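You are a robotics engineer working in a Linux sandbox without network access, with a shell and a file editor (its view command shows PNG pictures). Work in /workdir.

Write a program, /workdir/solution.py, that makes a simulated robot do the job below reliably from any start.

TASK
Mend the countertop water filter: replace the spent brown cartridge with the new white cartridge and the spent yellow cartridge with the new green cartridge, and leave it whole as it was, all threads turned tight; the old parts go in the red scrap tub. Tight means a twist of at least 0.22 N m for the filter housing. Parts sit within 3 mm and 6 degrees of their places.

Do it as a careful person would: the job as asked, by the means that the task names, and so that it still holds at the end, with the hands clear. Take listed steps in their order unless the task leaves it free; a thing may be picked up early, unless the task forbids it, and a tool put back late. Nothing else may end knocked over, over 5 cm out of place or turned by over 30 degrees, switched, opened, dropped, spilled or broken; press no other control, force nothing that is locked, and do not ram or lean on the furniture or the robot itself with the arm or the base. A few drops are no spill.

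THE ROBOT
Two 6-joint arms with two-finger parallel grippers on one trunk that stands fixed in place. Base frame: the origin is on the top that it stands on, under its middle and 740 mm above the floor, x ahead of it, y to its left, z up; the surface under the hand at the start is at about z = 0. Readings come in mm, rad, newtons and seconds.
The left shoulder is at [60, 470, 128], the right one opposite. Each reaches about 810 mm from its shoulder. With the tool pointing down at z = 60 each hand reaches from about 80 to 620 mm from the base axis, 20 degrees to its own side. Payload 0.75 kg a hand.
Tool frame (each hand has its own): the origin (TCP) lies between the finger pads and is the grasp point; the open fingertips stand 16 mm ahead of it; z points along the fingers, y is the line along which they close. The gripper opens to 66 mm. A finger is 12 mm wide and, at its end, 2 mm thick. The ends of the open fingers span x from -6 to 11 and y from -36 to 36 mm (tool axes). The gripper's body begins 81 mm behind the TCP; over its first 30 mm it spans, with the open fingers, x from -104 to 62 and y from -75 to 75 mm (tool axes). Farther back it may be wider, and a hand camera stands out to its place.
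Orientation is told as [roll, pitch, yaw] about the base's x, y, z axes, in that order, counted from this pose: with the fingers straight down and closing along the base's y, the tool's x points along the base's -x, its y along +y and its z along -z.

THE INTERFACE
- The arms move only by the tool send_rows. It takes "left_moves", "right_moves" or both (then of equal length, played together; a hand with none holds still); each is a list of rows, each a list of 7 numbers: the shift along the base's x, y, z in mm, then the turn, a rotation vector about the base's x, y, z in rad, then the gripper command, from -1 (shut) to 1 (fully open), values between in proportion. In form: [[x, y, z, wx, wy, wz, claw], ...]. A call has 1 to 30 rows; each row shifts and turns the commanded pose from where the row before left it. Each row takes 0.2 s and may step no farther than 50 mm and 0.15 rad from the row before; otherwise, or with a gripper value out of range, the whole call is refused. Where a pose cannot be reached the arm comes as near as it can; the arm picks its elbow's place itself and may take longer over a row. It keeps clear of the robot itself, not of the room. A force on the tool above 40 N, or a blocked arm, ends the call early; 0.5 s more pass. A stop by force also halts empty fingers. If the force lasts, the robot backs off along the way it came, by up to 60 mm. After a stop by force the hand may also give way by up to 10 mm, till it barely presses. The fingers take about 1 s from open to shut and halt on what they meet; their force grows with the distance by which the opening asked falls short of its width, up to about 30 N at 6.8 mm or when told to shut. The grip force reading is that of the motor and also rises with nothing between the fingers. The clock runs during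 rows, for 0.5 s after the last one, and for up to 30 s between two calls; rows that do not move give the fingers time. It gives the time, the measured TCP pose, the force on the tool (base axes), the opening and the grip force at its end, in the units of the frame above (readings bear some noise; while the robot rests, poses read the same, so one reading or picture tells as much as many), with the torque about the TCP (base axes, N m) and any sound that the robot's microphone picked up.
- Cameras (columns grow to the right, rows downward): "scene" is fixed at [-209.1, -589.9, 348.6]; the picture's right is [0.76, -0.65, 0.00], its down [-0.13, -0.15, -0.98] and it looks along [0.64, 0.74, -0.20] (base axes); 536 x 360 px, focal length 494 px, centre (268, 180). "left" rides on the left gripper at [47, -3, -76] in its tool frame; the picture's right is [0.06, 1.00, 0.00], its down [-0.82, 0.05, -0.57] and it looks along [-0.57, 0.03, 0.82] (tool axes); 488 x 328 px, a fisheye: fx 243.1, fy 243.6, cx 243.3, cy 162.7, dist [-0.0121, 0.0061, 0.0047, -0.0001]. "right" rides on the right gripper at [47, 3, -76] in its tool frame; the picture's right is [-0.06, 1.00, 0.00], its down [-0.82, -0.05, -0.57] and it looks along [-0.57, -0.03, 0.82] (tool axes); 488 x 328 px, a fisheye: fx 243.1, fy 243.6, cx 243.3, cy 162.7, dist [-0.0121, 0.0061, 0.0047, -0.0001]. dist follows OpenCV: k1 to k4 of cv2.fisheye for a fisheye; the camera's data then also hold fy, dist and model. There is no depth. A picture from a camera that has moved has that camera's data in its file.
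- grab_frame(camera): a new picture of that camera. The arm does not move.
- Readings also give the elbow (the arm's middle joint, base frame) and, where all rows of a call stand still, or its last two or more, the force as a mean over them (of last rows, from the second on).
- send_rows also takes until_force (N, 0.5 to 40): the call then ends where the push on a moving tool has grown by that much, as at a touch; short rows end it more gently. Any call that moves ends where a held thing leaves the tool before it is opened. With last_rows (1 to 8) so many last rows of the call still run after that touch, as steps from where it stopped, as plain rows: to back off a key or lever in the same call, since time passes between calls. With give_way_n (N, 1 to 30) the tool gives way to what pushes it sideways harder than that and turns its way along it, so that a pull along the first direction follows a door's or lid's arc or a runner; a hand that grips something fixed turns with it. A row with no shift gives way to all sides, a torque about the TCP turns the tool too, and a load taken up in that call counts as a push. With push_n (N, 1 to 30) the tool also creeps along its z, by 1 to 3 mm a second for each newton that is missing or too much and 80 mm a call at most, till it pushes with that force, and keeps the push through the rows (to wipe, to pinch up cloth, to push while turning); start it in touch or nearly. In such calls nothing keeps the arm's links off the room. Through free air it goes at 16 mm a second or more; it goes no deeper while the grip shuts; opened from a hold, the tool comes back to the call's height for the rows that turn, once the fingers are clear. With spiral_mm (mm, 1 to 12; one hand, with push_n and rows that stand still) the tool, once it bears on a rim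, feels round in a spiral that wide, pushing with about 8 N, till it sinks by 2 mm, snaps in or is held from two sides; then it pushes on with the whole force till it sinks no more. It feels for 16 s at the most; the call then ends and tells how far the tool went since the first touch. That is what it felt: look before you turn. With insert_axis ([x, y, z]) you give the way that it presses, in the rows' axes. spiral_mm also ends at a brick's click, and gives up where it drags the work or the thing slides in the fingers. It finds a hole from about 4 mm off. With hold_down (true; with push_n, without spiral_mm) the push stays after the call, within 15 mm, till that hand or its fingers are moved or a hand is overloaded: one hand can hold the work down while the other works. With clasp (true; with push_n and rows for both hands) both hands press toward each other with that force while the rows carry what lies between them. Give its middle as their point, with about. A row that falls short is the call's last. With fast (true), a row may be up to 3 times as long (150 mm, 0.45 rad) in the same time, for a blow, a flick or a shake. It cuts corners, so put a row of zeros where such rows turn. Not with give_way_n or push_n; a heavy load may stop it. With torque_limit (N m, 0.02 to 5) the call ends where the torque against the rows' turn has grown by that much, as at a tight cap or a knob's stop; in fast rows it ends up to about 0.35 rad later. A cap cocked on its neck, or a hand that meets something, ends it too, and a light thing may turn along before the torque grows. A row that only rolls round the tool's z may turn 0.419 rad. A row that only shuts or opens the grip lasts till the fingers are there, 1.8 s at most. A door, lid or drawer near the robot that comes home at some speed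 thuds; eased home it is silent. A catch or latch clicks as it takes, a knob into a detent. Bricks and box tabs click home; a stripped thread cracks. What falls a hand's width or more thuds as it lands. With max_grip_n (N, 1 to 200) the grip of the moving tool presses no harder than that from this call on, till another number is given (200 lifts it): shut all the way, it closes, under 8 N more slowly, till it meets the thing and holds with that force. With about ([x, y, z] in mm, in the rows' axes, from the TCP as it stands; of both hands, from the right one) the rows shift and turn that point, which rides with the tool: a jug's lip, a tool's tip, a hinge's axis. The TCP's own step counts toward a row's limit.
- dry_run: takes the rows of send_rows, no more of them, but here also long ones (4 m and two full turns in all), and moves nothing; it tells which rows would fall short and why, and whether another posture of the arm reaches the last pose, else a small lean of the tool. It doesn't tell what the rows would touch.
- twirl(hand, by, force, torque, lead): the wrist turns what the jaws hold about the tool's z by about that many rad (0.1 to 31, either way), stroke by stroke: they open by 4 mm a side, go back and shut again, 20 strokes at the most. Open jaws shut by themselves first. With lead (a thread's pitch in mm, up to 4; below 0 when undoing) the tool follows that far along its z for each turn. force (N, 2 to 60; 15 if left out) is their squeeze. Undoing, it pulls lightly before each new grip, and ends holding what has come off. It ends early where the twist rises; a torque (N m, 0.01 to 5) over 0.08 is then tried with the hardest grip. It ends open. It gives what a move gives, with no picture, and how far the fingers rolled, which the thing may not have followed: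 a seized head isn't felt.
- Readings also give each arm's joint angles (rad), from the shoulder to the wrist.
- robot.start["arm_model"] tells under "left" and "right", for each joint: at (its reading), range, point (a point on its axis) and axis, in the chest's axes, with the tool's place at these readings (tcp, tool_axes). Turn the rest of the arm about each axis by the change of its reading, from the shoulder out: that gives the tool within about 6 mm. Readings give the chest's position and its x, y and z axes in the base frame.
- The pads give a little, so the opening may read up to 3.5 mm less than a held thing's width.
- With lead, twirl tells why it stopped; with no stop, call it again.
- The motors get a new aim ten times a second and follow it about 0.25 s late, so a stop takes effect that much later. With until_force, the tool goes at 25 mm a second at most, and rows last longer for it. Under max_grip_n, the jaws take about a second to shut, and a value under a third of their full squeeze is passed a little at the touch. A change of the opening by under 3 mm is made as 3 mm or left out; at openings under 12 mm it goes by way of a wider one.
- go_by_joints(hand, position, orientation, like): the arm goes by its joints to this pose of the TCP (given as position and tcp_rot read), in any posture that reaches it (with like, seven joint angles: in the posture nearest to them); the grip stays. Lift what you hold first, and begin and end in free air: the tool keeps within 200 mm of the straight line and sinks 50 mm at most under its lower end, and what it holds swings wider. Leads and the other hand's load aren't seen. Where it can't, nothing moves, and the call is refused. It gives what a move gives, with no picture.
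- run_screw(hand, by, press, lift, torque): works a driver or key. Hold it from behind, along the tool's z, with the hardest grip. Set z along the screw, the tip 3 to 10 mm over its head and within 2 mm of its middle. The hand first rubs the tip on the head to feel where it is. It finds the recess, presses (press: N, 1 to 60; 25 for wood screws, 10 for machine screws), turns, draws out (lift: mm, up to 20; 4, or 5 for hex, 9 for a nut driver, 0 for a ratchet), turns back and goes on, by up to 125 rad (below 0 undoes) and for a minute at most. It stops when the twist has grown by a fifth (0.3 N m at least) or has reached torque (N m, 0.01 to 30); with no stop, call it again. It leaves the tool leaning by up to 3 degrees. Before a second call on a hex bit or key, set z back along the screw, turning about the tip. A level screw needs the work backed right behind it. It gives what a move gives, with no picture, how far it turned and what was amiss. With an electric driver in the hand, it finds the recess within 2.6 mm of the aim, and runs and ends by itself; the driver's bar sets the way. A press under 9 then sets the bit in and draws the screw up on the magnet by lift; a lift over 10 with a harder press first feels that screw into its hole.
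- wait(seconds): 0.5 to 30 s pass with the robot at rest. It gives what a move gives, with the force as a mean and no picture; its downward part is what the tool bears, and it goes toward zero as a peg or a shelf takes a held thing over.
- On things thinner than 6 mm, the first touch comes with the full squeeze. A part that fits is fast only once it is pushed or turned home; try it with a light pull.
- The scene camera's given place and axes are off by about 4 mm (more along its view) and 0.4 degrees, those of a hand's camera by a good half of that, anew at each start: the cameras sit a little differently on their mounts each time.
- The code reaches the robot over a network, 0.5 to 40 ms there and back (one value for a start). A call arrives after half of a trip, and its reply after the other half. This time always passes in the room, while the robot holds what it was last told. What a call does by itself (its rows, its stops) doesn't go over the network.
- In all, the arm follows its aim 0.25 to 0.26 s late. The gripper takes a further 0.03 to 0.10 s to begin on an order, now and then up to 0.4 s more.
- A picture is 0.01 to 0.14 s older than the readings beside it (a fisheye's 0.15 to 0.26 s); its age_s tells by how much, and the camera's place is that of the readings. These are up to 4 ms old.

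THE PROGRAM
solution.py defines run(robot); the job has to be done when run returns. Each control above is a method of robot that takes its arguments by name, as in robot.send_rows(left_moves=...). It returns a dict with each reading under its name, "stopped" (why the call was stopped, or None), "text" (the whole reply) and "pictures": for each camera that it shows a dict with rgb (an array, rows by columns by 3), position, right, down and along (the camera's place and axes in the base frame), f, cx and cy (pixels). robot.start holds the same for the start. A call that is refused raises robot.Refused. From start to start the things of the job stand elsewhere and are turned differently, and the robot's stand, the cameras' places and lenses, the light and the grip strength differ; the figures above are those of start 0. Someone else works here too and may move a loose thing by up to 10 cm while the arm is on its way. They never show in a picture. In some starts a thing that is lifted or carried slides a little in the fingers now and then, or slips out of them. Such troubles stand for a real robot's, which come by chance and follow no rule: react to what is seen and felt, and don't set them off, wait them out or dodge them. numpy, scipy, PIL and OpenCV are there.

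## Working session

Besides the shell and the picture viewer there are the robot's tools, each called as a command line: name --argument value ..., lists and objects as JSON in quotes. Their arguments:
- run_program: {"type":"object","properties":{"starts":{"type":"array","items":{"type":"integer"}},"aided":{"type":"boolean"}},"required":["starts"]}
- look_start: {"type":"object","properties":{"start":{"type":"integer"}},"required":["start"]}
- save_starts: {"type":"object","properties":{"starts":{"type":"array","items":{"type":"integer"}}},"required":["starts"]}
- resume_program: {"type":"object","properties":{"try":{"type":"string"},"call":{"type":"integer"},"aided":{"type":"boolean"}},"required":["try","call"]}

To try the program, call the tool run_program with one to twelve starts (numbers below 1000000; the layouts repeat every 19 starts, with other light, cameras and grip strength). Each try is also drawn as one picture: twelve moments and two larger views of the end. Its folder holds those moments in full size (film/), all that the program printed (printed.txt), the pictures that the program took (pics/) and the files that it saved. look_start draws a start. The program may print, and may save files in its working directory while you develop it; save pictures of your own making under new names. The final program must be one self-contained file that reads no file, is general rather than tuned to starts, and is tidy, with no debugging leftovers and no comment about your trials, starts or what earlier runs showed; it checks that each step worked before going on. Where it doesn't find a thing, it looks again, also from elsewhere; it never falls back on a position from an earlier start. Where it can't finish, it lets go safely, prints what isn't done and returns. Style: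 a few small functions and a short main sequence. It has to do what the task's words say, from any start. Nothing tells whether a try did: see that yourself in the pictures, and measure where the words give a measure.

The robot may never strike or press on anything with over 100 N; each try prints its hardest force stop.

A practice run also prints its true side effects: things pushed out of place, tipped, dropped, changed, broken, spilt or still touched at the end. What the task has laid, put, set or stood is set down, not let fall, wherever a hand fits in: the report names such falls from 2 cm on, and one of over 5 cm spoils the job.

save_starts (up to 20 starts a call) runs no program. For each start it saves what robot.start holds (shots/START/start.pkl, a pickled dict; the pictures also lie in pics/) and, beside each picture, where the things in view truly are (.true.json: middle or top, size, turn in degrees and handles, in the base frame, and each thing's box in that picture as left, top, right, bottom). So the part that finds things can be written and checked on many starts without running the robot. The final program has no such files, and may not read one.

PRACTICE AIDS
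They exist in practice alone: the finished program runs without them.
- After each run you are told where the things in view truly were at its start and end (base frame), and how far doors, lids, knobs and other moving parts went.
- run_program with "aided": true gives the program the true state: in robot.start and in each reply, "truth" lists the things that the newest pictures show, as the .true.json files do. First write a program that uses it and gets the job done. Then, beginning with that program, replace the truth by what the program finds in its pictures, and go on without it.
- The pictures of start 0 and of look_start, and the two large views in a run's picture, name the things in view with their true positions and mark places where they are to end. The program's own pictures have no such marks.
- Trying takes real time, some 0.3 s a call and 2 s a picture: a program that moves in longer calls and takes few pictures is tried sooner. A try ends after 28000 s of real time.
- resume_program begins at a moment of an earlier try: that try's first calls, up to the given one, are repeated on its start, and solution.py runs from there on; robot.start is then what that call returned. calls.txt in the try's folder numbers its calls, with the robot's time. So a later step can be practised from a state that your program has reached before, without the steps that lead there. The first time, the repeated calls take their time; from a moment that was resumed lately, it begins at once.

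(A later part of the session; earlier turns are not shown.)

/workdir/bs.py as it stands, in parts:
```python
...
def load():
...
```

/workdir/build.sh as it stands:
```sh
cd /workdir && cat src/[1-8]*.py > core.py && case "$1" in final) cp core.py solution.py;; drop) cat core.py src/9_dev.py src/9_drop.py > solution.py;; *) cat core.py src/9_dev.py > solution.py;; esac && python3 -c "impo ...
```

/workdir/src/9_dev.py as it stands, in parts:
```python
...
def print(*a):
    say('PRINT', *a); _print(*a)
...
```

```bash
cd /workdir && cat src/7_skills.py
```

```text
# ---------------------------------------------------------------- handling

UPRIGHT = (0,)   # angles between the fingers and the axis of what they grip
FOR_LAYING = (0.65, -0.65, 0.95, -0.95, 1.3, -1.3)
ANYHOW = (0, 0.25, -0.25, 0.5, -0.5, 0.95, -0.95, 1.57, -1.57)


def opening_for(thing):
    return min(OPEN, 2 * thing.radius + 20)


def hold_at(angle, height, ahead=0.0):
    """Foot and axis, in the tool's frame, of a thing that is gripped at a height and at an angle to its axis."""
    axis = np.array([np.sin(angle), 0, -np.cos(angle)])
    return UP * ahead - axis * height, axis


def best_grasp(world, arm, thing, angles):
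    """The best tool pose to take a thing at one of some angles to its axis, or None."""
    poses, costs = [], []
    for angle, lean in lattice(angles, (0, 0.2, -0.2) if thing.lying else (0,)):
        if angle < 0 and thing.lying and thing.colour in NEW:   # the camera couldn't tell its top from its foot
            continue
        for height in (thing.length - GRIP_DEPTH, thing.length / 2)[:1 + (abs(angle) > 1.5)]:
            poses += tool_poses(thing.foot, thing.axis, hold_at(angle, height, 6 * thing.lying), lean)
        costs += [25 * (abs(angle) + abs(lean))] * (len(poses) - len(costs))
    inside = [one for one in world.things() if thing.socket and one.socket == thing.socket]
    index, room = choose(world, arm, poses, lambda R: -60 * R[:, 2], thing, *inside,
                         opening=opening_for(thing), costs=np.array(costs))
    return poses[index] if room > 3 else None


def reach_for(world, arm, thing, R, p, opening):
    """Come to just short of a pose by a thing and look again. Gives that pose, moved with the thing."""
    rest(world, world.other(arm))
    foot, axis = thing.foot, thing.axis
    if arm.opening != opening:
        arm.grip(opening)
    travel(world, arm, R, p - 60 * R[:, 2])
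    track_filter(world, arm) if thing.socket else track(world, arm, thing)
    if axis @ thing.axis < 0.9:
        raise Trouble(f"the {thing.name} lies another way round")
    turn = rot(np.cross(axis, thing.axis))
    R, p = turn @ R, thing.foot + turn @ (p - foot)
    arm.line(R, p - 38 * R[:, 2])
    arm.settle(R, p - 38 * R[:, 2], 1.5)
    return R, p


def approach(world, arm, thing, angles):
    """Bring the open fingers round a thing."""
    grasp = best_grasp(world, arm, thing, angles)
    if grasp is None:
        raise Trouble(f"the {arm.side} hand can't get at the {thing.name}")
    R, p = reach_for(world, arm, thing, *grasp, opening_for(thing))
    arm.line(R, p)
    if (p - arm.pose()[1]) @ R[:, 2] > 10:
        thing.lost = not thing.socket
        raise Trouble(f"the {arm.side} fingers don't get round the {thing.name}")
    arm.settle(R, p)


def way_out(world, thing):
    """The shortest shift sideways that brings a lying thing to where a hand can take it."""
    foot, side = thing.foot, unit(np.cross(UP, thing.axis))

    def handy(shift):
        thing.foot = foot + side * shift
        free = world.vacant(np.linspace(thing.foot, thing.at(1), 7), thing).min() > thing.radius - 3
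        grasp = free and any(best_grasp(world, arm, thing, ANYHOW) for arm in world.arms)
        thing.foot = foot
        return free, grasp

    for shift, sign in lattice(np.arange(15, 120, 10.0), [1, -1]):
        if all(handy(sign * one)[1] for one in (shift - 4, shift + 4)) and handy(sign * 8)[0]:
            return side * sign * shift
    raise Trouble(f"no hand can get at the {thing.name}")


def drag(world, thing):
    """Draw a lying thing away from what it lies against, with two fingertips astride its top."""
    way, opening, poses = way_out(world, thing), 1.7 * thing.radius, []
    options = lattice([0.5, 0.3, 0.7], [0, 0.15, 0.3, 0.45], [1, -1])
    for part, lean, sign in options:
        R = rot(np.cross(UP, unit(way)) * lean) @ frame(-UP, way * sign)
        poses.append((R, thing.at(part) - (0.53 * thing.radius + 11) * R[:, 2]))
    costs = 10 * options[:, 1] + 20 * abs(options[:, 0] - 0.5)
    arm, (index, room) = max(((arm, choose(world, arm, poses, lambda R: way, thing, opening=opening, costs=costs))
                              for arm in world.arms), key=lambda found: found[1][1])
    if room < -8:
        raise Trouble(f"no hand can get at the {thing.name}")
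    R, p = reach_for(world, arm, thing, *poses[index], opening)
    thing.lost = True
    arm.line(R, p, 4.0, learn=False)
    arm.line(R, p + way, 4.0, learn=False)
    arm.relax()
    arm.line(R, arm.pose()[1] - 60 * R[:, 2], 8.0)
    locate(world)


def close_on(arm, thing):
    arm.grip(0.0)
    if not arm.holds(thing):
        if abs(arm.gap - 2 * thing.radius) > 12 or not thing.socket:
            thing.lost, thing.socket = True, None
        raise Trouble(f"the {arm.side} hand has missed the {thing.name}")


def lift(arm, thing, height):
    """Raise a gripped thing straight up till its foot is at a height."""
    R, p = arm.pose()
    axis = unit(thing.axis @ R * [1, 0, 1])
    middle = (thing.at(1) - thing.axis * GRIP_DEPTH - p) @ R * [1, 0, 1]
    arm.held, thing.in_hand = thing, (middle - axis * (thing.length - GRIP_DEPTH), axis)
    thing.socket, thing.rise = None, 0.0
    arm.line(R, p + UP * (height - arm.tip_place[2]), 10.0)
    look(arm)


def let_go(arm, opening=OPEN):
    """Open the fingers where they are and draw the hand back."""
    thing, (R, p) = arm.held, arm.pose()
    if thing:
        thing.foot, thing.axis = arm.tip_place, R @ thing.in_hand[1]
        arm.held = thing.in_hand = None
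    arm.relax()
    arm.grip(opening)
    arm.line(R, p - 62 * R[:, 2])


def pick(world, arm, thing, angles):
    approach(world, arm, thing, angles)
    close_on(arm, thing)
    lift(arm, thing, thing.foot[2] + 40)


def best_release(world, arm, goals, *ignored, costs=None):
    """The index of the best of some goals (foot, axis) for the held thing, the tool's pose for it, and its room."""
    options = [(index, pose) for index, goal in enumerate(goals) for pose in tool_poses(*goal, arm.held.in_hand)]
    costs = np.linspace(0, 4, len(goals)) if costs is None else costs
    best, room = choose(world, arm, [pose for _, pose in options], lambda R: UP * 50, *ignored,
                        opening=2 * arm.held.radius + 12, costs=np.array([costs[index] for index, _ in options]))
    if room < -4:
        raise Trouble(f"there is no room to set the {arm.held.name} down")
    return *options[best], room


def aim(arm, R, foot, axis):
    """The tool pose nearest to R that puts the held thing at a pose."""
    R = rot(np.cross(R @ arm.held.in_hand[1], axis)) @ R
    return R, foot - R @ arm.tip


def park(world, arm, *wishes):
    """Set the held thing on the table, upright if the grip allows, where it suits a next grasp (arm, angles)."""
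    thing = arm.held
    spots = free_spots(world, thing, arm.tip_place * [1, 1, 0], arm, *(wish[0] for wish in wishes))
    for taker, angles in wishes:
        handy = list(itertools.islice((spot for spot in spots if best_grasp(
            world, taker, Thing(thing.name, (thing.radius, thing.length), spot), angles)), 4))
        if handy:
            spots = handy
            break
    goals = [(spot, UP) for spot in spots]
    if thing.in_hand[1][2] > -0.5:
        goals = [(spot + UP * thing.radius - axis * thing.length / 2, axis) for spot in spots
                 for axis in [unit((arm.shoulder - spot) * [1, 1, 0])]]
    index, (R, p), _ = best_release(world, arm, goals)
    foot, axis = goals[index]
    travel(world, arm, R, p + UP * 40)
    look(arm)
    R, p = aim(arm, R, foot, axis)
    arm.line(R, p + UP * 5, 10.0)
    if arm.lower(foot[2]) > 14:
        for other in world.things():
            other.lost |= other is not thing and not other.socket and norm(other.foot - foot) < 160
        raise Trouble(f"the {thing.name} doesn't come to rest on the table")
    let_go(arm, opening_for(thing))
    track(world, arm, thing)


def fetch(world, arm, thing, angles=UPRIGHT):
    """Get a thing into a hand at one of some angles; it is first stood up, or passed on, if need be."""
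    for _ in range(6):
        if arm.held is thing and abs(np.subtract(angles, thing.grip_angle)).min() < 0.22:
            return
        for one in world.arms:
            if one.held:
                park(world, one, (arm, angles), (arm, UPRIGHT))
        ways = [(arm, angles)] + [(one, ANYHOW[:count]) for count in (1, 7, 9) for one in (arm, world.other(arm))]
        way = next((way for way in ways if best_grasp(world, way[0], thing, way[1])), None)
        if way:
            pick(world, way[0], thing, way[1])
        elif thing.lying:
            drag(world, thing)
    raise Trouble(f"the {arm.side} hand can't get at the {thing.name}")


def bring_home(world, arm, key, heights):
    """Hold a thing over its socket at each of some heights, aiming it anew by a picture."""
    def over(height):
        place = world.seat(key, arm.held) + R[:, 0] * (0 if arm.held.colour else GLASS_SHIFT)
        return aim(arm, R, place * [1, 1, 0] + UP * height, UP)

    inside = [one for one in world.things() if one.socket == key]
    _, (R, _), _ = best_release(world, arm, [(world.seat(key, arm.held) + UP * 20, UP)], *inside)
    travel(world, arm, *over(heights[0]))
    for height in heights[1:]:
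        track_filter(world, arm)
        arm.settle(*over(arm.tip_place[2]), 1.5)
        arm.line(*over(height), 10.0)
    track_filter(world, arm)
    arm.settle(*over(arm.tip_place[2]), 0.5)
    arm.line(*over(NECK_TOP - 4), 5.0, learn=False)


# ---------------------------------------------------------------- threads

def regrip(arm, housing, way):
    """Open, turn the hand back to the start of a stroke (1 tightens, -1 undoes) and grip again."""
    if arm.opening < OPEN:
        arm.grip(OPEN)
    above = arm.pose()[1][2] - (SEAL_TOP + housing.length - GRIP_DEPTH)
    arm.roll(-way * arm.spin * STROKE / 2, np.clip(above, 0, THREAD_RISE) - above)
    close_on(arm, housing)


def stroke_left(arm):
    """How far the last joint can still turn the tightening way."""
    return STROKE / 2 - arm.spin * arm.command[5]


def twist(arm, housing, angle, **options):
    """Turn the gripped housing along its thread (above 0 tightens). Gives the angle turned."""
    first = arm.angles[5]
    arm.roll(arm.command[5] + arm.spin * angle, -angle * THREAD_RISE / THREAD_TURN, **options)
    if not arm.holds(housing):
        raise Trouble(f"the {arm.side} fingers have slipped off the {housing.name}")
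    return arm.spin * (arm.angles[5] - first)


def on_thread(arm):
    """Whether a housing that is pressed down has caught its thread: then it resists being turned back."""
    arm.roll(arm.command[5] - arm.spin * 0.25, step=0.05, torque_limit=0.2)
    return "torque" in (arm.stopped or "")


def screw_down(arm, housing, free=0.0):
    """Turn a housing in, briskly as far as it is known to be free. Gives the angle till a stop, None without one."""
    turned = 0.0
    while turned < THREAD_TURN + 2:
        if not turned or stroke_left(arm) < 0.1:
            regrip(arm, housing, 1)
        angle, step = (free - turned, 0.38) if free - turned > 0.3 else (2.3, 0.08)
        turned += twist(arm, housing, min(angle, stroke_left(arm)), step=step, torque_limit=0.25)
        if arm.stopped or arm.torque > SNUG:
            return turned
    return None


def take_off(arm, housing, depth):
    """Undo a housing that is screwed in by an angle, and lift it off its cartridge."""
    housing.rise = THREAD_RISE / 2
    while depth is not None and depth > 0:
        regrip(arm, housing, -1)
        stroke = STROKE if abs(depth - STROKE) > 1 else STROKE / 2   # don't let go at the thread's end
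        twist(arm, housing, -stroke, **({} if depth >= THREAD_TURN else {"torque_limit": 0.4}))
        if arm.stopped or abs(arm.torque) > SNUG:
            raise Trouble(f"the {housing.name} doesn't turn freely")
        depth -= stroke
    lift(arm, housing, BASE_TOP + CARTRIDGE[1] + 10)


def put_on(world, arm, housing, key):
    """Lower a housing over its cartridge and start it on its thread. Gives the angle that it is in by."""
    fetch(world, arm, housing)
    bring_home(world, arm, key, [BASE_TOP + CARTRIDGE[1] + 12, NECK_TOP + 9])
    if not any(arm.lower(SEAL_TOP + THREAD_RISE) < 10 and on_thread(arm) for _ in range(2)):
        raise Trouble(f"the {housing.name} doesn't find its thread")
    arm.held = housing.in_hand = None
    housing.socket, housing.rise = key, THREAD_RISE / 2
    world.set_filter(world.filter)
    turned = twist(arm, housing, np.clip(stroke_left(arm), 0, 1), torque_limit=0.25)
    if norm(arm.pose()[0][:2, 2]) > 0.06:   # it has pivoted in the fingers
        let_go(arm)
        approach(world, arm, housing, UPRIGHT)
    return turned


def tighten(arm, housing):
    """Turn a housing against its seal in small steps, with a new grip if the fingers slip."""
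    for _ in range(3):
        for _ in range(10):
            twist(arm, housing, 0.04)
            if arm.torque > TIGHT:
                return
        regrip(arm, housing, 1)
    raise Trouble(f"the {housing.name} doesn't get tight")


# ---------------------------------------------------------------- the job

def open_housing(world, arm, key):
    """Unscrew a housing and stand it on the table."""
    housing = world.housings[key]
    if housing.socket:
        approach(world, arm, housing, UPRIGHT)
        seated = not housing.rise or screw_down(arm, housing) is not None
        take_off(arm, housing, THREAD_TURN if seated else None)
    if arm.held:
        park(world, arm)


def lies_in_tub(world, thing):
    return thing.in_hand is None and world.in_tub(thing.at(0.5)[None, :2])[0]


def place_in_tub(world, arm):
    """The tool's last pose for laying the held cartridge in one half of the tub, and how good it is."""
    thing, goals, costs, tilt = arm.held, [], [], 0.33   # it comes down foot first and pivots till it lies
    gripped = -thing.in_hand[0] @ thing.in_hand[1]
    inside = [one for one in world.things() if lies_in_tub(world, one)]
    for quarter, half, skew in lattice(range(4), [-1, 1], [0, 0.25]):
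        along, side = level(world.tub[2] - half * skew + np.array([quarter, quarter + 1]) * np.pi / 2)
        middle = placed(world.tub, UP * (TUB_FLOOR + thing.radius)) + side * half * (28 if quarter % 2 else 18)
        grip, axis = middle + along * (gripped - thing.length / 2) + UP * 9, along * np.cos(tilt) + UP * np.sin(tilt)
        goals.append((grip - axis * gripped, axis))
        apart = min([15] + [one.distance(middle + np.outer([-40, 0, 40], along)).min() for one in inside])
        costs.append(30 * skew + 10 * (quarter % 2) + 1.5 * (15 - apart))
    index, pose, room = best_release(world, arm, goals, "tub", *inside, costs=costs)
    return pose, min(room, 12) - costs[index]


def laying_angles(world, arm, thing):
    """The angles at which a cartridge can be held so that the hand has room to lay it in the tub."""
    merits, held = [], arm.held
    for angle in FOR_LAYING:
        arm.held = Thing(thing.name, CARTRIDGE)
        arm.held.in_hand = hold_at(angle, thing.length - GRIP_DEPTH)
        try:
            merits.append(place_in_tub(world, arm)[1])
        except Trouble:
            merits.append(-np.inf)
        arm.held = held
    return tuple(angle for angle, merit in zip(FOR_LAYING, merits) if merit >= max(merits) - 2)


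def discard(world, thing):
    """Lay a spent cartridge in the tub."""
    if lies_in_tub(world, thing):
        return
    arm = world.nearest(world.tub)
    fetch(world, arm, thing, laying_angles(world, arm, thing))
    (R, p), _ = place_in_tub(world, arm)
    travel(world, arm, R, p + UP * 80)
    check_tub(world, arm)
    arm.line(R, p, 8.0, learn=False)
    let_go(arm, 2 * thing.radius + 9)
    thing.axis = unit(thing.axis * [1, 1, 0])
    track(world, arm, thing)
    if not lies_in_tub(world, thing):
        raise Trouble(f"the {thing.name} isn't in the tub")


def insert(world, arm, thing, key):
    """Seat a new cartridge in an open socket."""
    if thing.socket == key:
        return
    fetch(world, arm, thing)
    bring_home(world, arm, key, [NECK_TOP + 26, NECK_TOP + 7])
    if arm.lower(BASE_TOP) > 6:
        raise Trouble(f"the {thing.name} doesn't go into its socket")
    let_go(arm, opening_for(thing))
    thing.socket = key
    if rate_in_socket(world, [track_filter(world, arm)], thing, key) < SEEN["white"]:
        thing.lost, thing.socket = True, None
        raise Trouble(f"the {thing.name} isn't seen in its socket")


def close_housing(world, arm, key):
    """Put a housing over its cartridge and screw it tight."""
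    housing = world.housings[key]
    if housing.socket:
        approach(world, arm, housing, UPRIGHT)
        depth = free = 0.0
    else:
        depth = put_on(world, arm, housing, key)
        free = THREAD_TURN - 1 - depth
    turned = screw_down(arm, housing, free)
    if turned is None or turned < free - 2:
        take_off(arm, housing, turned and depth + turned)
        raise Trouble(f"the {housing.name} doesn't run on its thread")
    tighten(arm, housing)
    housing.rise = 0.0
    let_go(arm)
    track_filter(world, arm)


def note_lost(world, thing):
    """A thing has left the hand. A housing that was over its socket is felt for there first."""
    thing.lost = True
    for key, housing in world.housings.items():
        if thing is housing and norm((thing.foot - world.seat(key, thing))[:2]) < 10:
            thing.lost, thing.socket, thing.rise = False, key, THREAD_RISE / 2
            world.set_filter(world.filter)


def recover(world):
    """After a mishap, bring each hand into free air and note what it has lost."""
    for arm in world.arms:
        thing = arm.held
        if thing and arm.holds(thing):
            R, p = arm.pose()
            clear = 40 if world.floor(arm.tip_place[None, :2])[0] < BASE_TOP else BASE_TOP + CARTRIDGE[1] + 10
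            arm.line(R, p + UP * max(0, clear - arm.tip_place[2]), 10.0)
        elif thing or arm.pose()[1][2] < 175:
            let_go(arm, opening_for(thing) if thing else max(arm.opening, min(OPEN, arm.gap + 20)))
            if thing:
                note_lost(world, thing)


def attempt(world, step, *arguments):
    """Do a step, starting it anew after each mishap. True if it got done."""
    for count in range(12):
        try:
            if count:
                recover(world)
            if step not in (survey, clear_hands):
                locate(world)
            step(world, *arguments)
            return True
        except world.mishaps as mishap:
            print("Mishap:", mishap)
    return False


def clear_hands(world):
    """Set down what is still held and take both arms away."""
    recover(world)
    for arm in world.arms:
        if arm.held:
            park(world, arm)
    for arm in world.arms:
        rest(world, arm)


def run(robot):
    world = World(robot)
    steps = [("find the things", survey)]
    for arm, spent, new in zip(world.arms, SPENT, NEW):
        steps += [(f"take the housing off the {spent} cartridge", open_housing, arm, spent),
                  (f"lay the {spent} cartridge in the tub", discard, world.cartridges[spent]),
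                  (f"seat the {new} cartridge", insert, arm, world.cartridges[new], spent),
                  (f"screw the housing tight over the {new} cartridge", close_housing, arm, spent)]
    while steps and attempt(world, *steps[0][1:]):
        steps.pop(0)
    if world.tub is not None and not attempt(world, clear_hands):
        steps.append(("take the hands clear",))
    print("Not done: " + "; ".join(step[0] for step in steps) if steps else "The filter is mended.")
```

```bash
cd /workdir && cat src/9_dev.py src/9_drop.py tr.sh bx.sh exp/base.py; sed -n 1,400p runs/028_start30/trace.txt | cut -c1-220 | awk -F'[][ ]+' '1' | grep -n "dropped" 
```

```text
# ================================================================ DEV TAIL
import pickle, traceback, time as _time, copy as _copy
np.set_printoptions(precision=1, suppress=True, linewidth=220)
LOG = []; CUR = {}; OUT = []
def say(*a):
    OUT.append(f"[{len(LOG)} t={CUR.get('t',0):.0f}] " + ' '.join(str(x) for x in a))
_print = print
def print(*a):
    say('PRINT', *a); _print(*a)
def _strip(r):
    r = dict(r)
    if r.get('pictures'): r['pictures'] = {k: {a: b for a, b in v.items() if a != 'rgb'} for k, v in r['pictures'].items()}
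    return r
class Proxy:
    def __init__(s, robot): s.robot = robot; s.start = robot.start; s.Refused = robot.Refused
    def __getattr__(s, name):
        def call(**k):
            r = getattr(s.robot, name)(**k); LOG.append((name, k, _strip(r))); CUR['t'] = r.get('time_s', CUR.get('t', 0))
            if r.get('truth'): CUR['truth'] = r['truth']
            extra = ' | '.join(l for l in r['text'].split('\n') if not l.startswith(('time_s', 'left_', 'right_', 'chest', 'left joints', 'right joints', 'head pan', 'stops so far')))
            if name != 'grab_frame' and (r['stopped'] or extra.strip()): say('   !', name, r['stopped'], extra[:300])
            return r
        return call
def _truth(thing):
    nm = {'brown': 'spent brown cartridge', 'yellow': 'spent yellow cartridge'}.get(thing.colour, f'{thing.colour} cartridge') if thing.colour else 'filter housing'
    c = [t for t in CUR.get('truth', []) if t['name'] == nm and 'centre' in t]
    if not c or thing.foot is None: return ''
    t = min(c, key=lambda t: norm(np.array(t['centre']) - thing.at(.5)))
    return f"est {thing.at(.5)} tilt {np.degrees(np.arccos(np.clip(thing.axis[2],-1,1))):.1f} err {thing.at(.5) - t['centre']} truetilt {t['tilt']}"
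def _snap(kind, **k):
    w = CUR['world']
    SNAP.append(dict(kind=kind, call=len(LOG), filter=_copy.copy(w.filter), tub=_copy.copy(w.tub), back=w.back, cal=[a.calibration.copy() for a in w.arms],
        held=[a.held and a.held.name for a in w.arms], things={t.name: (_copy.copy(t.foot), _copy.copy(t.axis), t.socket, t.in_hand, t.lost, t.rise) for t in (*w.housings.values(), *w.cartridges.values())}, truth=CUR.get('truth'), **k))
SNAP = []
def _trace(name, after=None, before=None):
    f = globals()[name]
    def g(*a, **k):
        if before: before(*a)
        r = f(*a, **k)
        if after: after(r, *a)
        return r
    globals()[name] = g
def _ft():
    w = CUR['world']; c = [t for t in CUR.get('truth', []) if t['name'] == 'black cartridge']
    return f"filter {w.filter[:2]} {np.degrees(w.filter[2]):.1f} fit {CUR['fit'][0]}/{CUR['fit'][1]:.2f}" + (f" err {w.filter[:2] - c[0]['centre'][:2]}" if c else '')
def _nm(a): return ' '.join(getattr(x, 'side', None) or getattr(x, 'name', None) or x for x in a if isinstance(x, (Arm, Thing, str)))
for _n in ('survey', 'open_housing', 'discard', 'insert', 'close_housing', 'pick', 'park', 'recover', 'let_go', 'take_off', 'put_on', 'search', 'drag'):
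    if _n in globals(): _trace(_n, before=lambda *a, _n=_n: (say('>>', _n, _nm(a)), _snap(_n)))
_trace('adjust', lambda r, w, views, matches, *a: CUR.update(fit=((abs(r) < 1.8).sum(), (abs(r) < 1.8).sum() / max(1, sum(m[3] for m in matches)))))
_trace('align_filter', lambda r, w, views, *a: say('    align', len(views), r, _ft()))
_trace('find_loose', lambda r, w, views, t, rad: say('    find_loose', t.name, len(views), rad, r, t.socket, _truth(t)), lambda w, views, t, rad: _snap('relocate', thing=t.name, views=[v.call for v in views], radius=rad))
_trace('find_thing', lambda r, w, views, t, m, rad, ly: (rad == 20 and _snap('track', thing=t.name, views=[v.call for v in views], middle=m, lying=ly), say('    see', t.name, f'{r[0]:.2f}', 'lying' if ly else 'standing', rad, r[1])))
_trace('track', lambda r, w, a, t: say('    track', t.name, _truth(t)))
_trace('find_slab', lambda r, v, c, *a: say('    slab', c, f'{r[1]:.2f}'))
_trace('rate_in_socket', lambda r, w, v, t, k: say('    in_socket', t.name, k, f'{r:.2f}'))
_trace('path_margin', lambda r, *a: CUR.update(margin=max(r, CUR.get('margin', -99))))
_trace('travel', lambda r, *a: CUR['margin'] < 0 and say('    margin', f"{CUR['margin']:.0f}"), lambda *a: CUR.update(margin=-99))
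_trace('screw_down', lambda r, *a: say('    screw_down', r and f'{r:.2f}'))
_trace('twist', lambda r, arm, h, angle: 0 < angle < 0.1 and say('    tighten', f'{r:.3f}', arm.reply[arm.side + '_ft_torque'][2], arm.gap))
_trace('on_thread', lambda r, arm: say('    on_thread', r, arm.tip_place, arm.torque, _truth(arm.held)))
_trace('upside_down', lambda r, v, t: say('    upside_down', t.name, r))
_trace('measure_hold', lambda r, v, t: say('    hold', t.name, f'{r:.2f}', t.in_hand[0], f'{np.degrees(np.arctan2(t.in_hand[1][0], -t.in_hand[1][2])):.1f}', 'gap', v.arm.gap, _truth(t)), lambda v, t: _snap('hold', thing=t.name, views=[v.call]))
_trace('find_tub', lambda r, w, views: say('    tub', len(views), r, w.tub, [(t['centre'], t['yaw']) for t in CUR.get('truth', []) if 'tub' in t['name'] and 'centre' in t]))
_trace('choose', lambda r, w, arm, poses, *a: say('    choose', arm.side, len(poses), r[0], f'room {r[1]:.0f}'))
_look = Arm.look
def _look2(s):
    v = _look(s); v.call = len(LOG); _snap('look', side=s.side); return v
Arm.look = _look2
_W = World.__init__
def _W2(s, robot): CUR['world'] = s; _W(s, robot)
World.__init__ = _W2
def _armtrace(name):
    f = getattr(Arm, name)
    def g(s, *a, **k):
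        n = len(LOG); r = f(s, *a, **k); R, p = s.pose(); rp = s.reply
        miss = f'miss {p + R @ s.tip - a[1] - a[0] @ s.tip} {np.degrees(norm(unrot(R @ a[0].T)[:2])):.1f}' if name in ('settle', 'line') else ''
        say('      ', name, s.side[0], len(LOG) - n, 'p', p, 'tip z %.1f' % (p + R @ s.tip)[2], miss, 'F', rp[s.side + '_force'], 'T', rp[s.side + '_ft_torque'], 'j6 %.2f gap %.1f' % (s.angles[5], s.gap), r if r is not None else '')
        return r
    setattr(Arm, name, g)
for _n in ('settle', 'line', 'lower', 'roll', 'grip', 'swing'): _armtrace(_n)
_run = run
def run(robot):
    t0 = _time.process_time()
    try: _run(Proxy(robot))
    except Exception:
        say(traceback.format_exc()); _print(traceback.format_exc()[-900:])
    _print('calls', len(LOG), 'time', CUR.get('t'), 'cpu %.0f' % (_time.process_time() - t0))
    pickle.dump((robot.start, LOG, SNAP), open('log.pkl', 'wb')); open('trace.txt', 'w').write('\n'.join(OUT) + '\n')

# ---- dev only: let things fall on purpose to exercise the recovery
_plain = Proxy.__getattr__
def _dropping(s, name):
    call = _plain(s, name)
    if name != 'send_rows': return call
    if 'plan' not in CUR:
        rng = np.random.default_rng(int(abs(s.start['left_position'][0]) * 10) + int(abs(s.start['right_position'][1]) * 1000))
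        names = ['brown cartridge', 'white cartridge', 'yellow cartridge', 'green cartridge', 'housing of the brown cartridge', 'housing of the yellow cartridge']
        CUR['plan'] = {names[i]: [int(rng.integers(4, 42)), int(rng.integers(0, 2)) if i > 3 else 0] for i in rng.permutation(6)[:NDROPS]}
        say('PRINT plan', CUR['plan']); CUR['rows'] = 0; CUR['was'] = None
    def send(**k):
        side = 'left' if 'left_moves' in k else 'right'; arm = CUR['world'].arms[side == 'right']; rows = k[side + '_moves']
        held = arm.held and arm.held.name
        if held != CUR['was']:
            if CUR['was'] in CUR['plan']: CUR['plan'][CUR['was']][1] -= 1
            CUR['was'], CUR['rows'] = held, 0
        if held in CUR['plan'] and CUR['plan'][held][1] <= 0 and rows[0][6] < -0.99:
            cut = CUR['plan'][held][0] - CUR['rows']; CUR['rows'] += len(rows)
            if cut < len(rows) - 1:
                del CUR['plan'][held]; g = min(1, 2 * (arm.gap + 12) / OPEN - 1); cut = max(cut, 0)
                call(**{side + '_moves': rows[:cut] + [r[:6] + [g] for r in rows[cut:cut + 3]]})
                r = dict(call(**{side + '_moves': [[0] * 6 + [-1]] * 2})); r['stopped'] = 'DEV DROP'
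                say('PRINT dropped', held, 'from', r[side + '_position']); return r
        return call(**k)
    return send
Proxy.__getattr__ = _dropping
NDROPS = 2
# usage: tr.sh RUN [from] [to]  -- condensed trace
d=$(ls -d runs/$1* | head -1); grep -v ' roll \| grip \| swing \| line \|>> rest\| choose ' $d/trace.txt | cut -c1-${W:-175} | sed -n "${2:-1},${3:-200}p"
cd /workdir && sh build.sh >/dev/null && cat exp/base.py exp/$1.py >> solution.py && python3 -c "import solution" && echo built $1

def restore(robot, folder, call):
    st, L, SN = pickle.load(open('/workdir/runs/' + folder + '/log.pkl', 'rb'))
    now = robot.start; robot.start = st; w = World(robot); robot.start = now
    snap = [x for x in SN if x['call'] <= call][-1]
    w.filter, w.tub, w.back = snap['filter'], snap['tub'], snap['back']
    every = (*w.housings.values(), *w.cartridges.values())
    for t in every: t.foot, t.axis, t.socket, t.in_hand, t.lost, t.rise = snap['things'][t.name]
    last = [x[2] for x in L[:call] if 'left_position' in x[2]][-1]
    for a, c, h in zip(w.arms, snap['cal'], snap['held']):
        a.calibration = c.copy(); a.held = h and [t for t in every if t.name == h][0]
        a.note(last); a.command = a.angles.copy(); a.opening = 0.0 if h else min(OPEN, round(a.gap))
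    return w
def tru(name, near):
    c = [t for t in CUR.get('truth', []) if name in t['name'] and 'centre' in t]
    if not c: return None
    t = min(c, key=lambda t: norm(np.array(t['centre'][:2]) - near[:2])); return t['centre'], t['tilt'], t['yaw']
def note(tag, arm, name='housing'):
    r = arm.reply; s = arm.side
    _print(tag, 'tip', arm.tip_place, 'F', r[s + '_force'], 'Tz', arm.torque, 'g', arm.gap, 'j6 %.2f' % arm.angles[5], tru(name, arm.pose()[1]), (r['stopped'] or '')[:60])
138:[153 t=273] PRINT dropped white cartridge from [139.4, 50.5, 222.5]
```

```bash
cd /workdir && sed -n 134,215p runs/028_start30/trace.txt | cut -c1-230
```

```text
[150 t=266]     hold white cartridge 0.66 [-0.8 -0.9 81. ] -0.0 gap 30.6 est [ 52.8 132.8  85.2] tilt 1.0 err [-2.2 -1.2  0.2] truetilt 0
[150 t=266]     choose left 24 0 room 20
[151 t=270]        line l 1 p [ 52.2 131.8 209.9] tip z 128.9 miss [-0.1 -1.5 -1.3] 0.0 F [0.5, -2.0, -5.3] T [-0.11, -0.04, 0.1] j6 1.33 gap 30.6 
[152 t=272]    ! send_rows None heard: thud
[153 t=273] PRINT dropped white cartridge from [139.4, 50.5, 222.5]
[153 t=273] PRINT Mishap: the left arm was stopped: DEV DROP
[153 t=273] >> recover 
[153 t=273] >> let_go left
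[155 t=276]        grip l 1 p [138.5  51.6 226. ] tip z 226.0  F [1.0, -0.8, 1.3] T [0.1, 0.11, -0.01] j6 1.23 gap 53.0 
[156 t=278]        line l 1 p [138.9  49.  286.3] tip z 286.3 miss [ 0.8 -1.3 -1.7] 0.3 F [-2.0, 12.4, -7.0] T [-0.11, -0.05, 0.04] j6 1.23 gap 53.0 
[156 t=278] >> search white cartridge
[158 t=280]        swing l 1 p [131.3  87.2 246.8] tip z 246.8  F [2.3, -11.3, 3.3] T [0.13, -0.08, -0.13] j6 1.38 gap 53.0 
[159 t=281]        roll l 1 p [131.   88.2 246.5] tip z 246.5  F [0.8, -10.0, 4.1] T [0.05, 0.03, -0.12] j6 2.61 gap 53.0 True
[162 t=284]        roll l 1 p [131.   88.8 246.4] tip z 246.4  F [0.1, -5.1, -0.5] T [0.1, -0.04, 0.13] j6 1.58 gap 53.0 True
[165 t=286]        roll l 1 p [131.   88.4 247.2] tip z 247.2  F [1.9, -10.2, 3.1] T [0.06, 0.0, 0.09] j6 0.53 gap 53.0 True
[168 t=288]        roll l 1 p [131.5  89.4 246.6] tip z 246.6  F [0.9, -5.6, 0.2] T [0.03, 0.04, 0.13] j6 -0.51 gap 53.0 True
[171 t=290]        roll l 1 p [131.6  88.5 246.6] tip z 246.6  F [0.6, -4.2, 1.6] T [-0.09, -0.1, 0.1] j6 -1.56 gap 53.0 True
[174 t=292]        roll l 1 p [131.5  89.1 247. ] tip z 247.0  F [0.1, -4.9, 1.3] T [0.04, -0.05, 0.12] j6 -2.61 gap 53.0 True
[176 t=293]     see white cartridge 0.35 standing 170 [ 83.9 131.6   0. ]
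[176 t=293]     in_socket white cartridge brown 0.11
[176 t=293]     see white cartridge 0.66 lying 170 [ 87.7 114.1  16.5]
[176 t=293]     upside_down white cartridge False
[176 t=293]     find_loose white cartridge 6 170 True None est [ 79.9 161.   16.5] tilt 90.0 err [-2.1 -1.  -0.5] truetilt 90
[176 t=293] >> insert left white cartridge brown
[176 t=293]     choose left 0 None room -inf
[176 t=293]     choose left 0 None room -inf
[176 t=293]     choose right 0 None room -inf
[176 t=293]     choose left 6 5 room 13
[176 t=293] >> pick left white cartridge
[176 t=293]     choose left 6 5 room 13
[178 t=306]        swing l 2 p [ 58.2 230.9 156.7] tip z 156.7  F [0.7, -5.6, 3.2] T [0.16, -0.08, 0.02] j6 0.77 gap 53.0 
[179 t=309]        line l 1 p [ 56.7 228.7  69.5] tip z 69.5 miss [-1.1 -0.5  0.4] 0.4 F [-3.7, -1.1, 0.4] T [0.03, -0.06, 0.13] j6 1.18 gap 53.0 
[181 t=310]     see white cartridge 0.63 lying 20 [ 91.2 108.2  16.5]
[181 t=310]     upside_down white cartridge False
[181 t=310]     track white cartridge est [ 83.5 155.1  16.5] tilt 90.0 err [ 1.5 -6.9 -0.5] truetilt 90
[182 t=311]        line l 1 p [ 67.6 214.8  49.8] tip z 49.8 miss [ 0.6  3.5 -1.8] 0.4 F [-0.3, 5.0, 2.4] T [0.05, 0.0, -0.02] j6 1.29 gap 53.0 
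[183 t=312]        line l 1 p [ 66.8 212.1  50.5] tip z 50.5 miss [-0.2  0.8 -1. ] 0.4 F [-0.5, 6.2, -2.0] T [-0.06, 0.12, -0.01] j6 1.29 gap 53.0 
[183 t=312]        settle l 1 p [ 66.8 212.1  50.5] tip z 50.5 miss [-0.2  0.8 -1. ] 0.4 F [-0.5, 6.2, -2.0] T [-0.06, 0.12, -0.01] j6 1.29 gap 53.0 
[184 t=314]    ! send_rows stopped in row 5 (left hand): the force on the tool passed its limit at 42 N (the readings are from after the stop); the commanded pose is now the measured one stopped in row 5 (left hand): the force on 
[184 t=314] PRINT Mishap: the left arm was stopped: stopped in row 5 (left hand): the force on the tool passed its limit at 42 N (the readings are from after the stop); the commanded pose is now the measured one
[184 t=314] >> recover 
[184 t=314] >> let_go left
[186 t=316]        grip l 1 p [ 78.2 193.8  29.2] tip z 29.2  F [3.1, 6.5, 5.4] T [0.04, 0.26, -0.18] j6 1.63 gap 64.9 
[187 t=318]        line l 1 p [ 58.3 229.5  75.6] tip z 75.6 miss [-0.1  1.6 -0.5] 0.3 F [-0.7, -0.9, -5.3] T [-0.03, -0.06, 0.14] j6 1.13 gap 66.0 
[187 t=318] >> insert left white cartridge brown
[187 t=318]     choose left 0 None room -inf
[187 t=318]     choose left 0 None room -inf
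[187 t=318]     choose right 0 None room -inf
[187 t=318]     choose left 6 5 room 19
[187 t=318] >> pick left white cartridge
[187 t=318]     choose left 6 5 room 19
[188 t=319]        grip l 1 p [ 57.3 230.   76.3] tip z 76.3  F [-1.3, -1.6, -5.1] T [-0.07, -0.02, 0.08] j6 1.11 gap 53.0 
[190 t=322]        line l 1 p [ 56.8 228.1 152.5] tip z 152.5 miss [ 0.3 -0.5 -1.1] 0.1 F [0.2, -1.1, -6.0] T [-0.11, 0.06, 0.01] j6 0.77 gap 53.0 
[191 t=323]        swing l 1 p [ 59.5 222.8 154. ] tip z 154.0  F [-2.2, 4.3, -2.7] T [0.04, -0.06, 0.17] j6 0.73 gap 53.0 
[192 t=325]        line l 1 p [ 61.6 222.4  69.1] tip z 69.1 miss [ 0.2 -0.9 -0. ] 0.4 F [-3.2, -1.2, 1.1] T [0.02, -0.14, 0.07] j6 1.18 gap 53.0 
[194 t=326]     see white cartridge 0.66 lying 20 [ 91.8 108.   16.5]
[194 t=326]     upside_down white cartridge False
[194 t=326]     track white cartridge est [ 83.9 154.8  16.5] tilt 90.0 err [ 1.9 -7.2 -0.5] truetilt 90
[195 t=328]        line l 1 p [ 67.2 210.8  52.1] tip z 52.1 miss [-0.1 -0.2  0.6] 0.1 F [0.3, 6.6, 1.5] T [0.06, -0.09, -0.05] j6 1.30 gap 53.0 
[195 t=328]        settle l 0 p [ 67.2 210.8  52.1] tip z 52.1 miss [-0.1 -0.2  0.6] 0.1 F [0.3, 6.6, 1.5] T [0.06, -0.09, -0.05] j6 1.30 gap 53.0 
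[196 t=329]    ! send_rows stopped in row 5 (left hand): the force on the tool passed its limit at 44 N (the readings are from after the stop); the commanded pose is now the measured one stopped in row 5 (left hand): the force on 
[196 t=329] PRINT Mishap: the left arm was stopped: stopped in row 5 (left hand): the force on the tool passed its limit at 44 N (the readings are from after the stop); the commanded pose is now the measured one
[196 t=329] >> recover 
[196 t=329] >> let_go left
[198 t=331]        grip l 1 p [ 78.8 191.9  28.6] tip z 28.6  F [1.5, 4.5, 4.1] T [0.05, 0.16, -0.09] j6 1.66 gap 65.1 
[199 t=333]        line l 1 p [ 59.9 227.   76.3] tip z 76.3 miss [0.8 1.1 0.1] 0.3 F [1.3, -2.3, -3.5] T [0.05, 0.01, -0.02] j6 1.13 gap 66.0 
[199 t=333] >> insert left white cartridge brown
[199 t=333]     choose left 0 None room -inf
[199 t=333]     choose left 0 None room -inf
[199 t=333]     choose right 0 None room -inf
[199 t=333]     choose left 6 5 room 19
[199 t=333] >> pick left white cartridge
[199 t=333]     choose left 6 5 room 19
[200 t=334]        grip l 1 p [ 59.9 228.3  75.6] tip z 75.6  F [0.6, 1.1, -4.8] T [0.0, 0.02, 0.11] j6 1.13 gap 52.8 
[202 t=337]        line l 1 p [ 60.4 227.  152.9] tip z 152.9 miss [ 0.2 -1.1 -0.4] 0.3 F [0.0, -0.5, -5.2] T [-0.12, 0.05, 0.02] j6 0.79 gap 52.8 
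[203 t=338]        swing l 1 p [ 60.6 223.1 153.3] tip z 153.3  F [-0.6, 6.6, -2.4] T [0.03, -0.06, 0.14] j6 0.74 gap 52.8 
[204 t=340]        line l 1 p [ 60.1 221.8  70.7] tip z 70.7 miss [-1.6 -1.1  1.6] 0.7 F [-2.3, 0.6, 3.5] T [0.03, -0.16, 0.0] j6 1.17 gap 52.8 
[206 t=342]     see white cartridge 0.64 lying 20 [ 92.5 108.1  16.5]
[206 t=342]     upside_down white cartridge False
[206 t=342]     track white cartridge est [ 84.1 154.8  16.5] tilt 90.0 err [ 2.1 -7.2 -0.5] truetilt 90
[207 t=343]        line l 1 p [ 66.2 210.7  51.8] tip z 51.8 miss [-0.6 -0.   0.2] 0.2 F [-2.0, 0.5, 5.2] T [0.1, -0.05, 0.04] j6 1.32 gap 52.8 
[207 t=343]        settle l 0 p [ 66.2 210.7  51.8] tip z 51.8 miss [-0.6 -0.   0.2] 0.2 F [-2.0, 0.5, 5.2] T [0.1, -0.05, 0.04] j6 1.32 gap 52.8 
```

```bash
cd /workdir && ls runs/028_start30 runs/028_start30/film | head -40; cat t7.py
```

```text
runs/028_start30:
calls.txt
film
film.png
log.pkl
pics
printed.txt
solution.py
trace.txt

runs/028_start30/film:
00_0s.png
01_16s.png
02_47s.png
03_69s.png
04_101s.png
05_153s.png
06_194s.png
07_231s.png
08_287s.png
09_337s.png
10_417s.png
11_487s.png
from off import *
r=Run(sys.argv[1]); ims=[]
for c in map(int,sys.argv[2:]):
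    w,v=r.at(c); held=[a.held for a in w.arms if a.held]
    if v.arm.held: measure_hold(v,v.arm.held)
    im=draw(v,w,held,scale=1.3); cv2.putText(im,str(c),(5,20),0,0.7,(255,255,0),2); ims.append(im)
    print(c,[(t['name'][:8],t['centre'],t['tilt']) for t in v.truth if 'centre' in t and ('housing' in t['name'] or 'white' in t['name']) ])
sheet(ims,2)
```

```bash
cd /workdir && python3 t7.py 028_start30 181 194 2>&1 | cut -c1-200
```

```text
181 [('white ca', [82.0, 162.0, 17.0], 90), ('filter h', [145.0, 39.0, 56.0], 0), ('filter h', [300.0, -70.0, 98.0], 0), ('filter h', [300.0, -155.0, 98.0], 0)]
194 [('white ca', [82.0, 162.0, 17.0], 90), ('filter h', [145.0, 39.0, 56.0], 0), ('filter h', [300.0, -70.0, 98.0], 0), ('filter h', [300.0, -155.0, 98.0], 0)]
```

View /workdir/v/m.png

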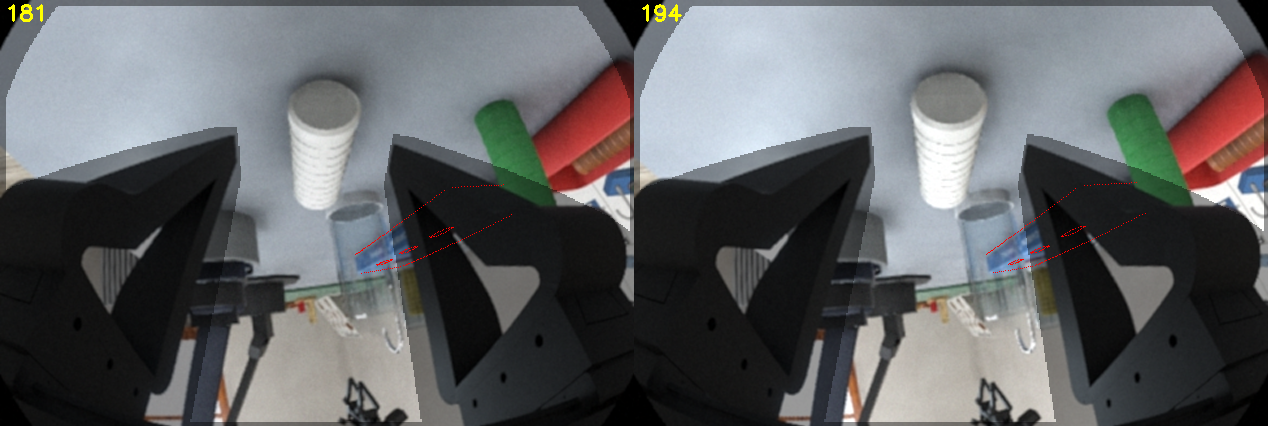

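View /workdir/runs/028_start30/film/09_337s.png

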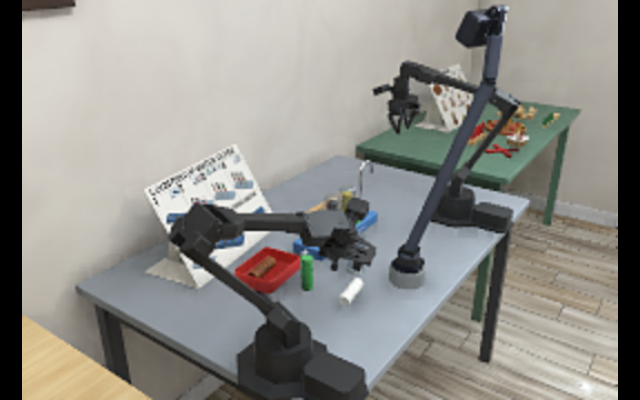

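```bash
cd /workdir && python3 - <<'E'
import pickle,numpy as np
np.set_printoptions(precision=2,suppress=True,linewidth=200)
st,L,SN=pickle.load(open('runs/028_start30/log.pkl','rb'))
for c in (182,183,184,185,186,195,196,197):
    n,k,r=L[c-1]
    print(c,n,np.array(r['left_joint angles']),r['left_position'],r['left_force'],r['left_ft_torque'],r['left_finger_gap'],r['left_elbow'])
    if c in (184,196):
        print(np.array(k['left_moves'])); print(r['text'][:700])
print(st['arm_model']['left']['range'])
E
```

```text
182 send_rows [ 1.86 -0.36  0.    2.77 -1.09  0.45  1.29] [65.4, 216.1, 47.5] [-0.3, 5.0, 2.4] [0.05, 0.0, -0.02] 53.0 [75.1, 519.0, 430.0]
183 send_rows [ 1.86 -0.35  0.    2.76 -1.08  0.46  1.29] [64.8, 213.5, 48.4] [-0.5, 6.2, -2.0] [-0.06, 0.12, -0.01] 53.0 [74.2, 515.9, 430.0]
184 send_rows [ 1.79 -0.19  0.    2.74 -1.45  0.37  1.64] [70.9, 196.1, 24.3] [-0.5, -2.1, -2.4] [-0.06, 0.15, 0.04] 53.0 [60.1, 467.8, 433.9]
[[ 1.97 -3.92 -6.78  0.    0.   -0.    0.61]
 [ 2.41 -6.5  -8.48 -0.    0.   -0.    0.61]
 [ 2.58 -5.98 -8.87  0.    0.   -0.    0.61]
 [ 1.91 -4.32 -6.43  0.    0.   -0.    0.61]
 [ 0.    0.    0.    0.    0.    0.    0.61]]
time_s: 313.7
left_position: [70.9, 196.1, 24.3]
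left_tcp_rot: [0.241, -0.602, -1.567]
left_force: [-0.5, -2.1, -2.4]
left_ft_torque: [-0.06, 0.15, 0.04]
left_finger_gap: 53.0
left_gripper_force: 0.1
left_joint angles: [1.794, -0.188, 0.0, 2.744, -1.452, 0.368, 1.642]
left_elbow: [60.1, 467.8, 433.9]
right_position: [255.1, -421.4, 290.0]
right_tcp_rot: [0.032, -0.007, 0.009]
right_force: [0.2, -0.3, -0.2]
right_ft_torque: [0.02, 0.0, 0.01]
right_finger_gap: 66.0
right_gripper_force: 0.0
right_joint angles: [0.216, -0.504, 0.0, 1.84, 0.03, 1.796, 0.215]
right_elbow: [-31.0, -490.0, 419.2]
left joints allow a turn about the tool's z of: [4.712, -1.396]
chest position: [-0.1, 0.1, 127.9]
chest
185 send_rows [ 1.79 -0.19  0.    2.74 -1.45  0.37  1.64] [70.9, 196.2, 24.3] [-0.4, -2.2, -2.4] [-0.07, 0.11, 0.06] 53.0 [60.1, 467.8, 433.9]
186 send_rows [ 1.79 -0.19  0.    2.74 -1.44  0.39  1.63] [74.9, 196.7, 25.8] [3.1, 6.5, 5.4] [0.04, 0.26, -0.18] 64.9 [60.0, 469.0, 433.8]
195 send_rows [ 1.86 -0.36  0.    2.75 -1.09  0.46  1.3 ] [64.8, 212.1, 50.1] [0.3, 6.6, 1.5] [0.06, -0.09, -0.05] 53.0 [74.0, 517.0, 430.1]
196 send_rows [ 1.79 -0.18  0.    2.74 -1.47  0.36  1.67] [71.6, 194.4, 23.9] [-1.0, -1.8, -2.2] [-0.1, 0.15, 0.04] 52.8 [59.1, 466.0, 434.0]
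[[ 2.1  -3.81 -7.05  0.    0.    0.    0.61]
 [ 2.63 -6.23 -8.94  0.    0.    0.    0.61]
 [ 2.79 -5.75 -9.3   0.    0.    0.    0.61]
 [ 2.05 -4.14 -6.75  0.    0.    0.    0.61]
 [ 0.    0.    0.    0.    0.    0.    0.61]]
time_s: 329.1
left_position: [71.6, 194.4, 23.9]
left_tcp_rot: [0.232, -0.609, -1.55]
left_force: [-1.0, -1.8, -2.2]
left_ft_torque: [-0.1, 0.15, 0.04]
left_finger_gap: 52.8
left_gripper_force: 0.0
left_joint angles: [1.787, -0.183, 0.0, 2.74, -1.47, 0.363, 1.67]
left_elbow: [59.1, 466.0, 434.0]
right_position: [255.1, -421.4, 290.0]
right_tcp_rot: [0.032, -0.007, 0.009]
right_force: [0.7, -0.8, 0.0]
right_ft_torque: [-0.01, -0.02, 0.0]
right_finger_gap: 66.0
right_gripper_force: 0.0
right_joint angles: [0.216, -0.504, 0.0, 1.84, 0.03, 1.796, 0.215]
right_elbow: [-31.0, -490.0, 419.2]
left joints allow a turn about the tool's z of: [4.712, -1.396]
chest position: [-0.1, 0.1, 127.9]
chest axe
197 send_rows [ 1.79 -0.18  0.    2.74 -1.47  0.36  1.67] [71.6, 194.5, 23.9] [0.1, -2.3, -2.5] [-0.05, 0.08, 0.03] 52.8 [59.1, 466.0, 434.0]
[[-3.05433, 3.05433], [-1.81514, 1.22173], [0.0, 0.0], [0.03491, 3.10669], [-3.05433, 3.05433], [-1.8326, 2.19911], [-3.05433, 3.05433]]
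```

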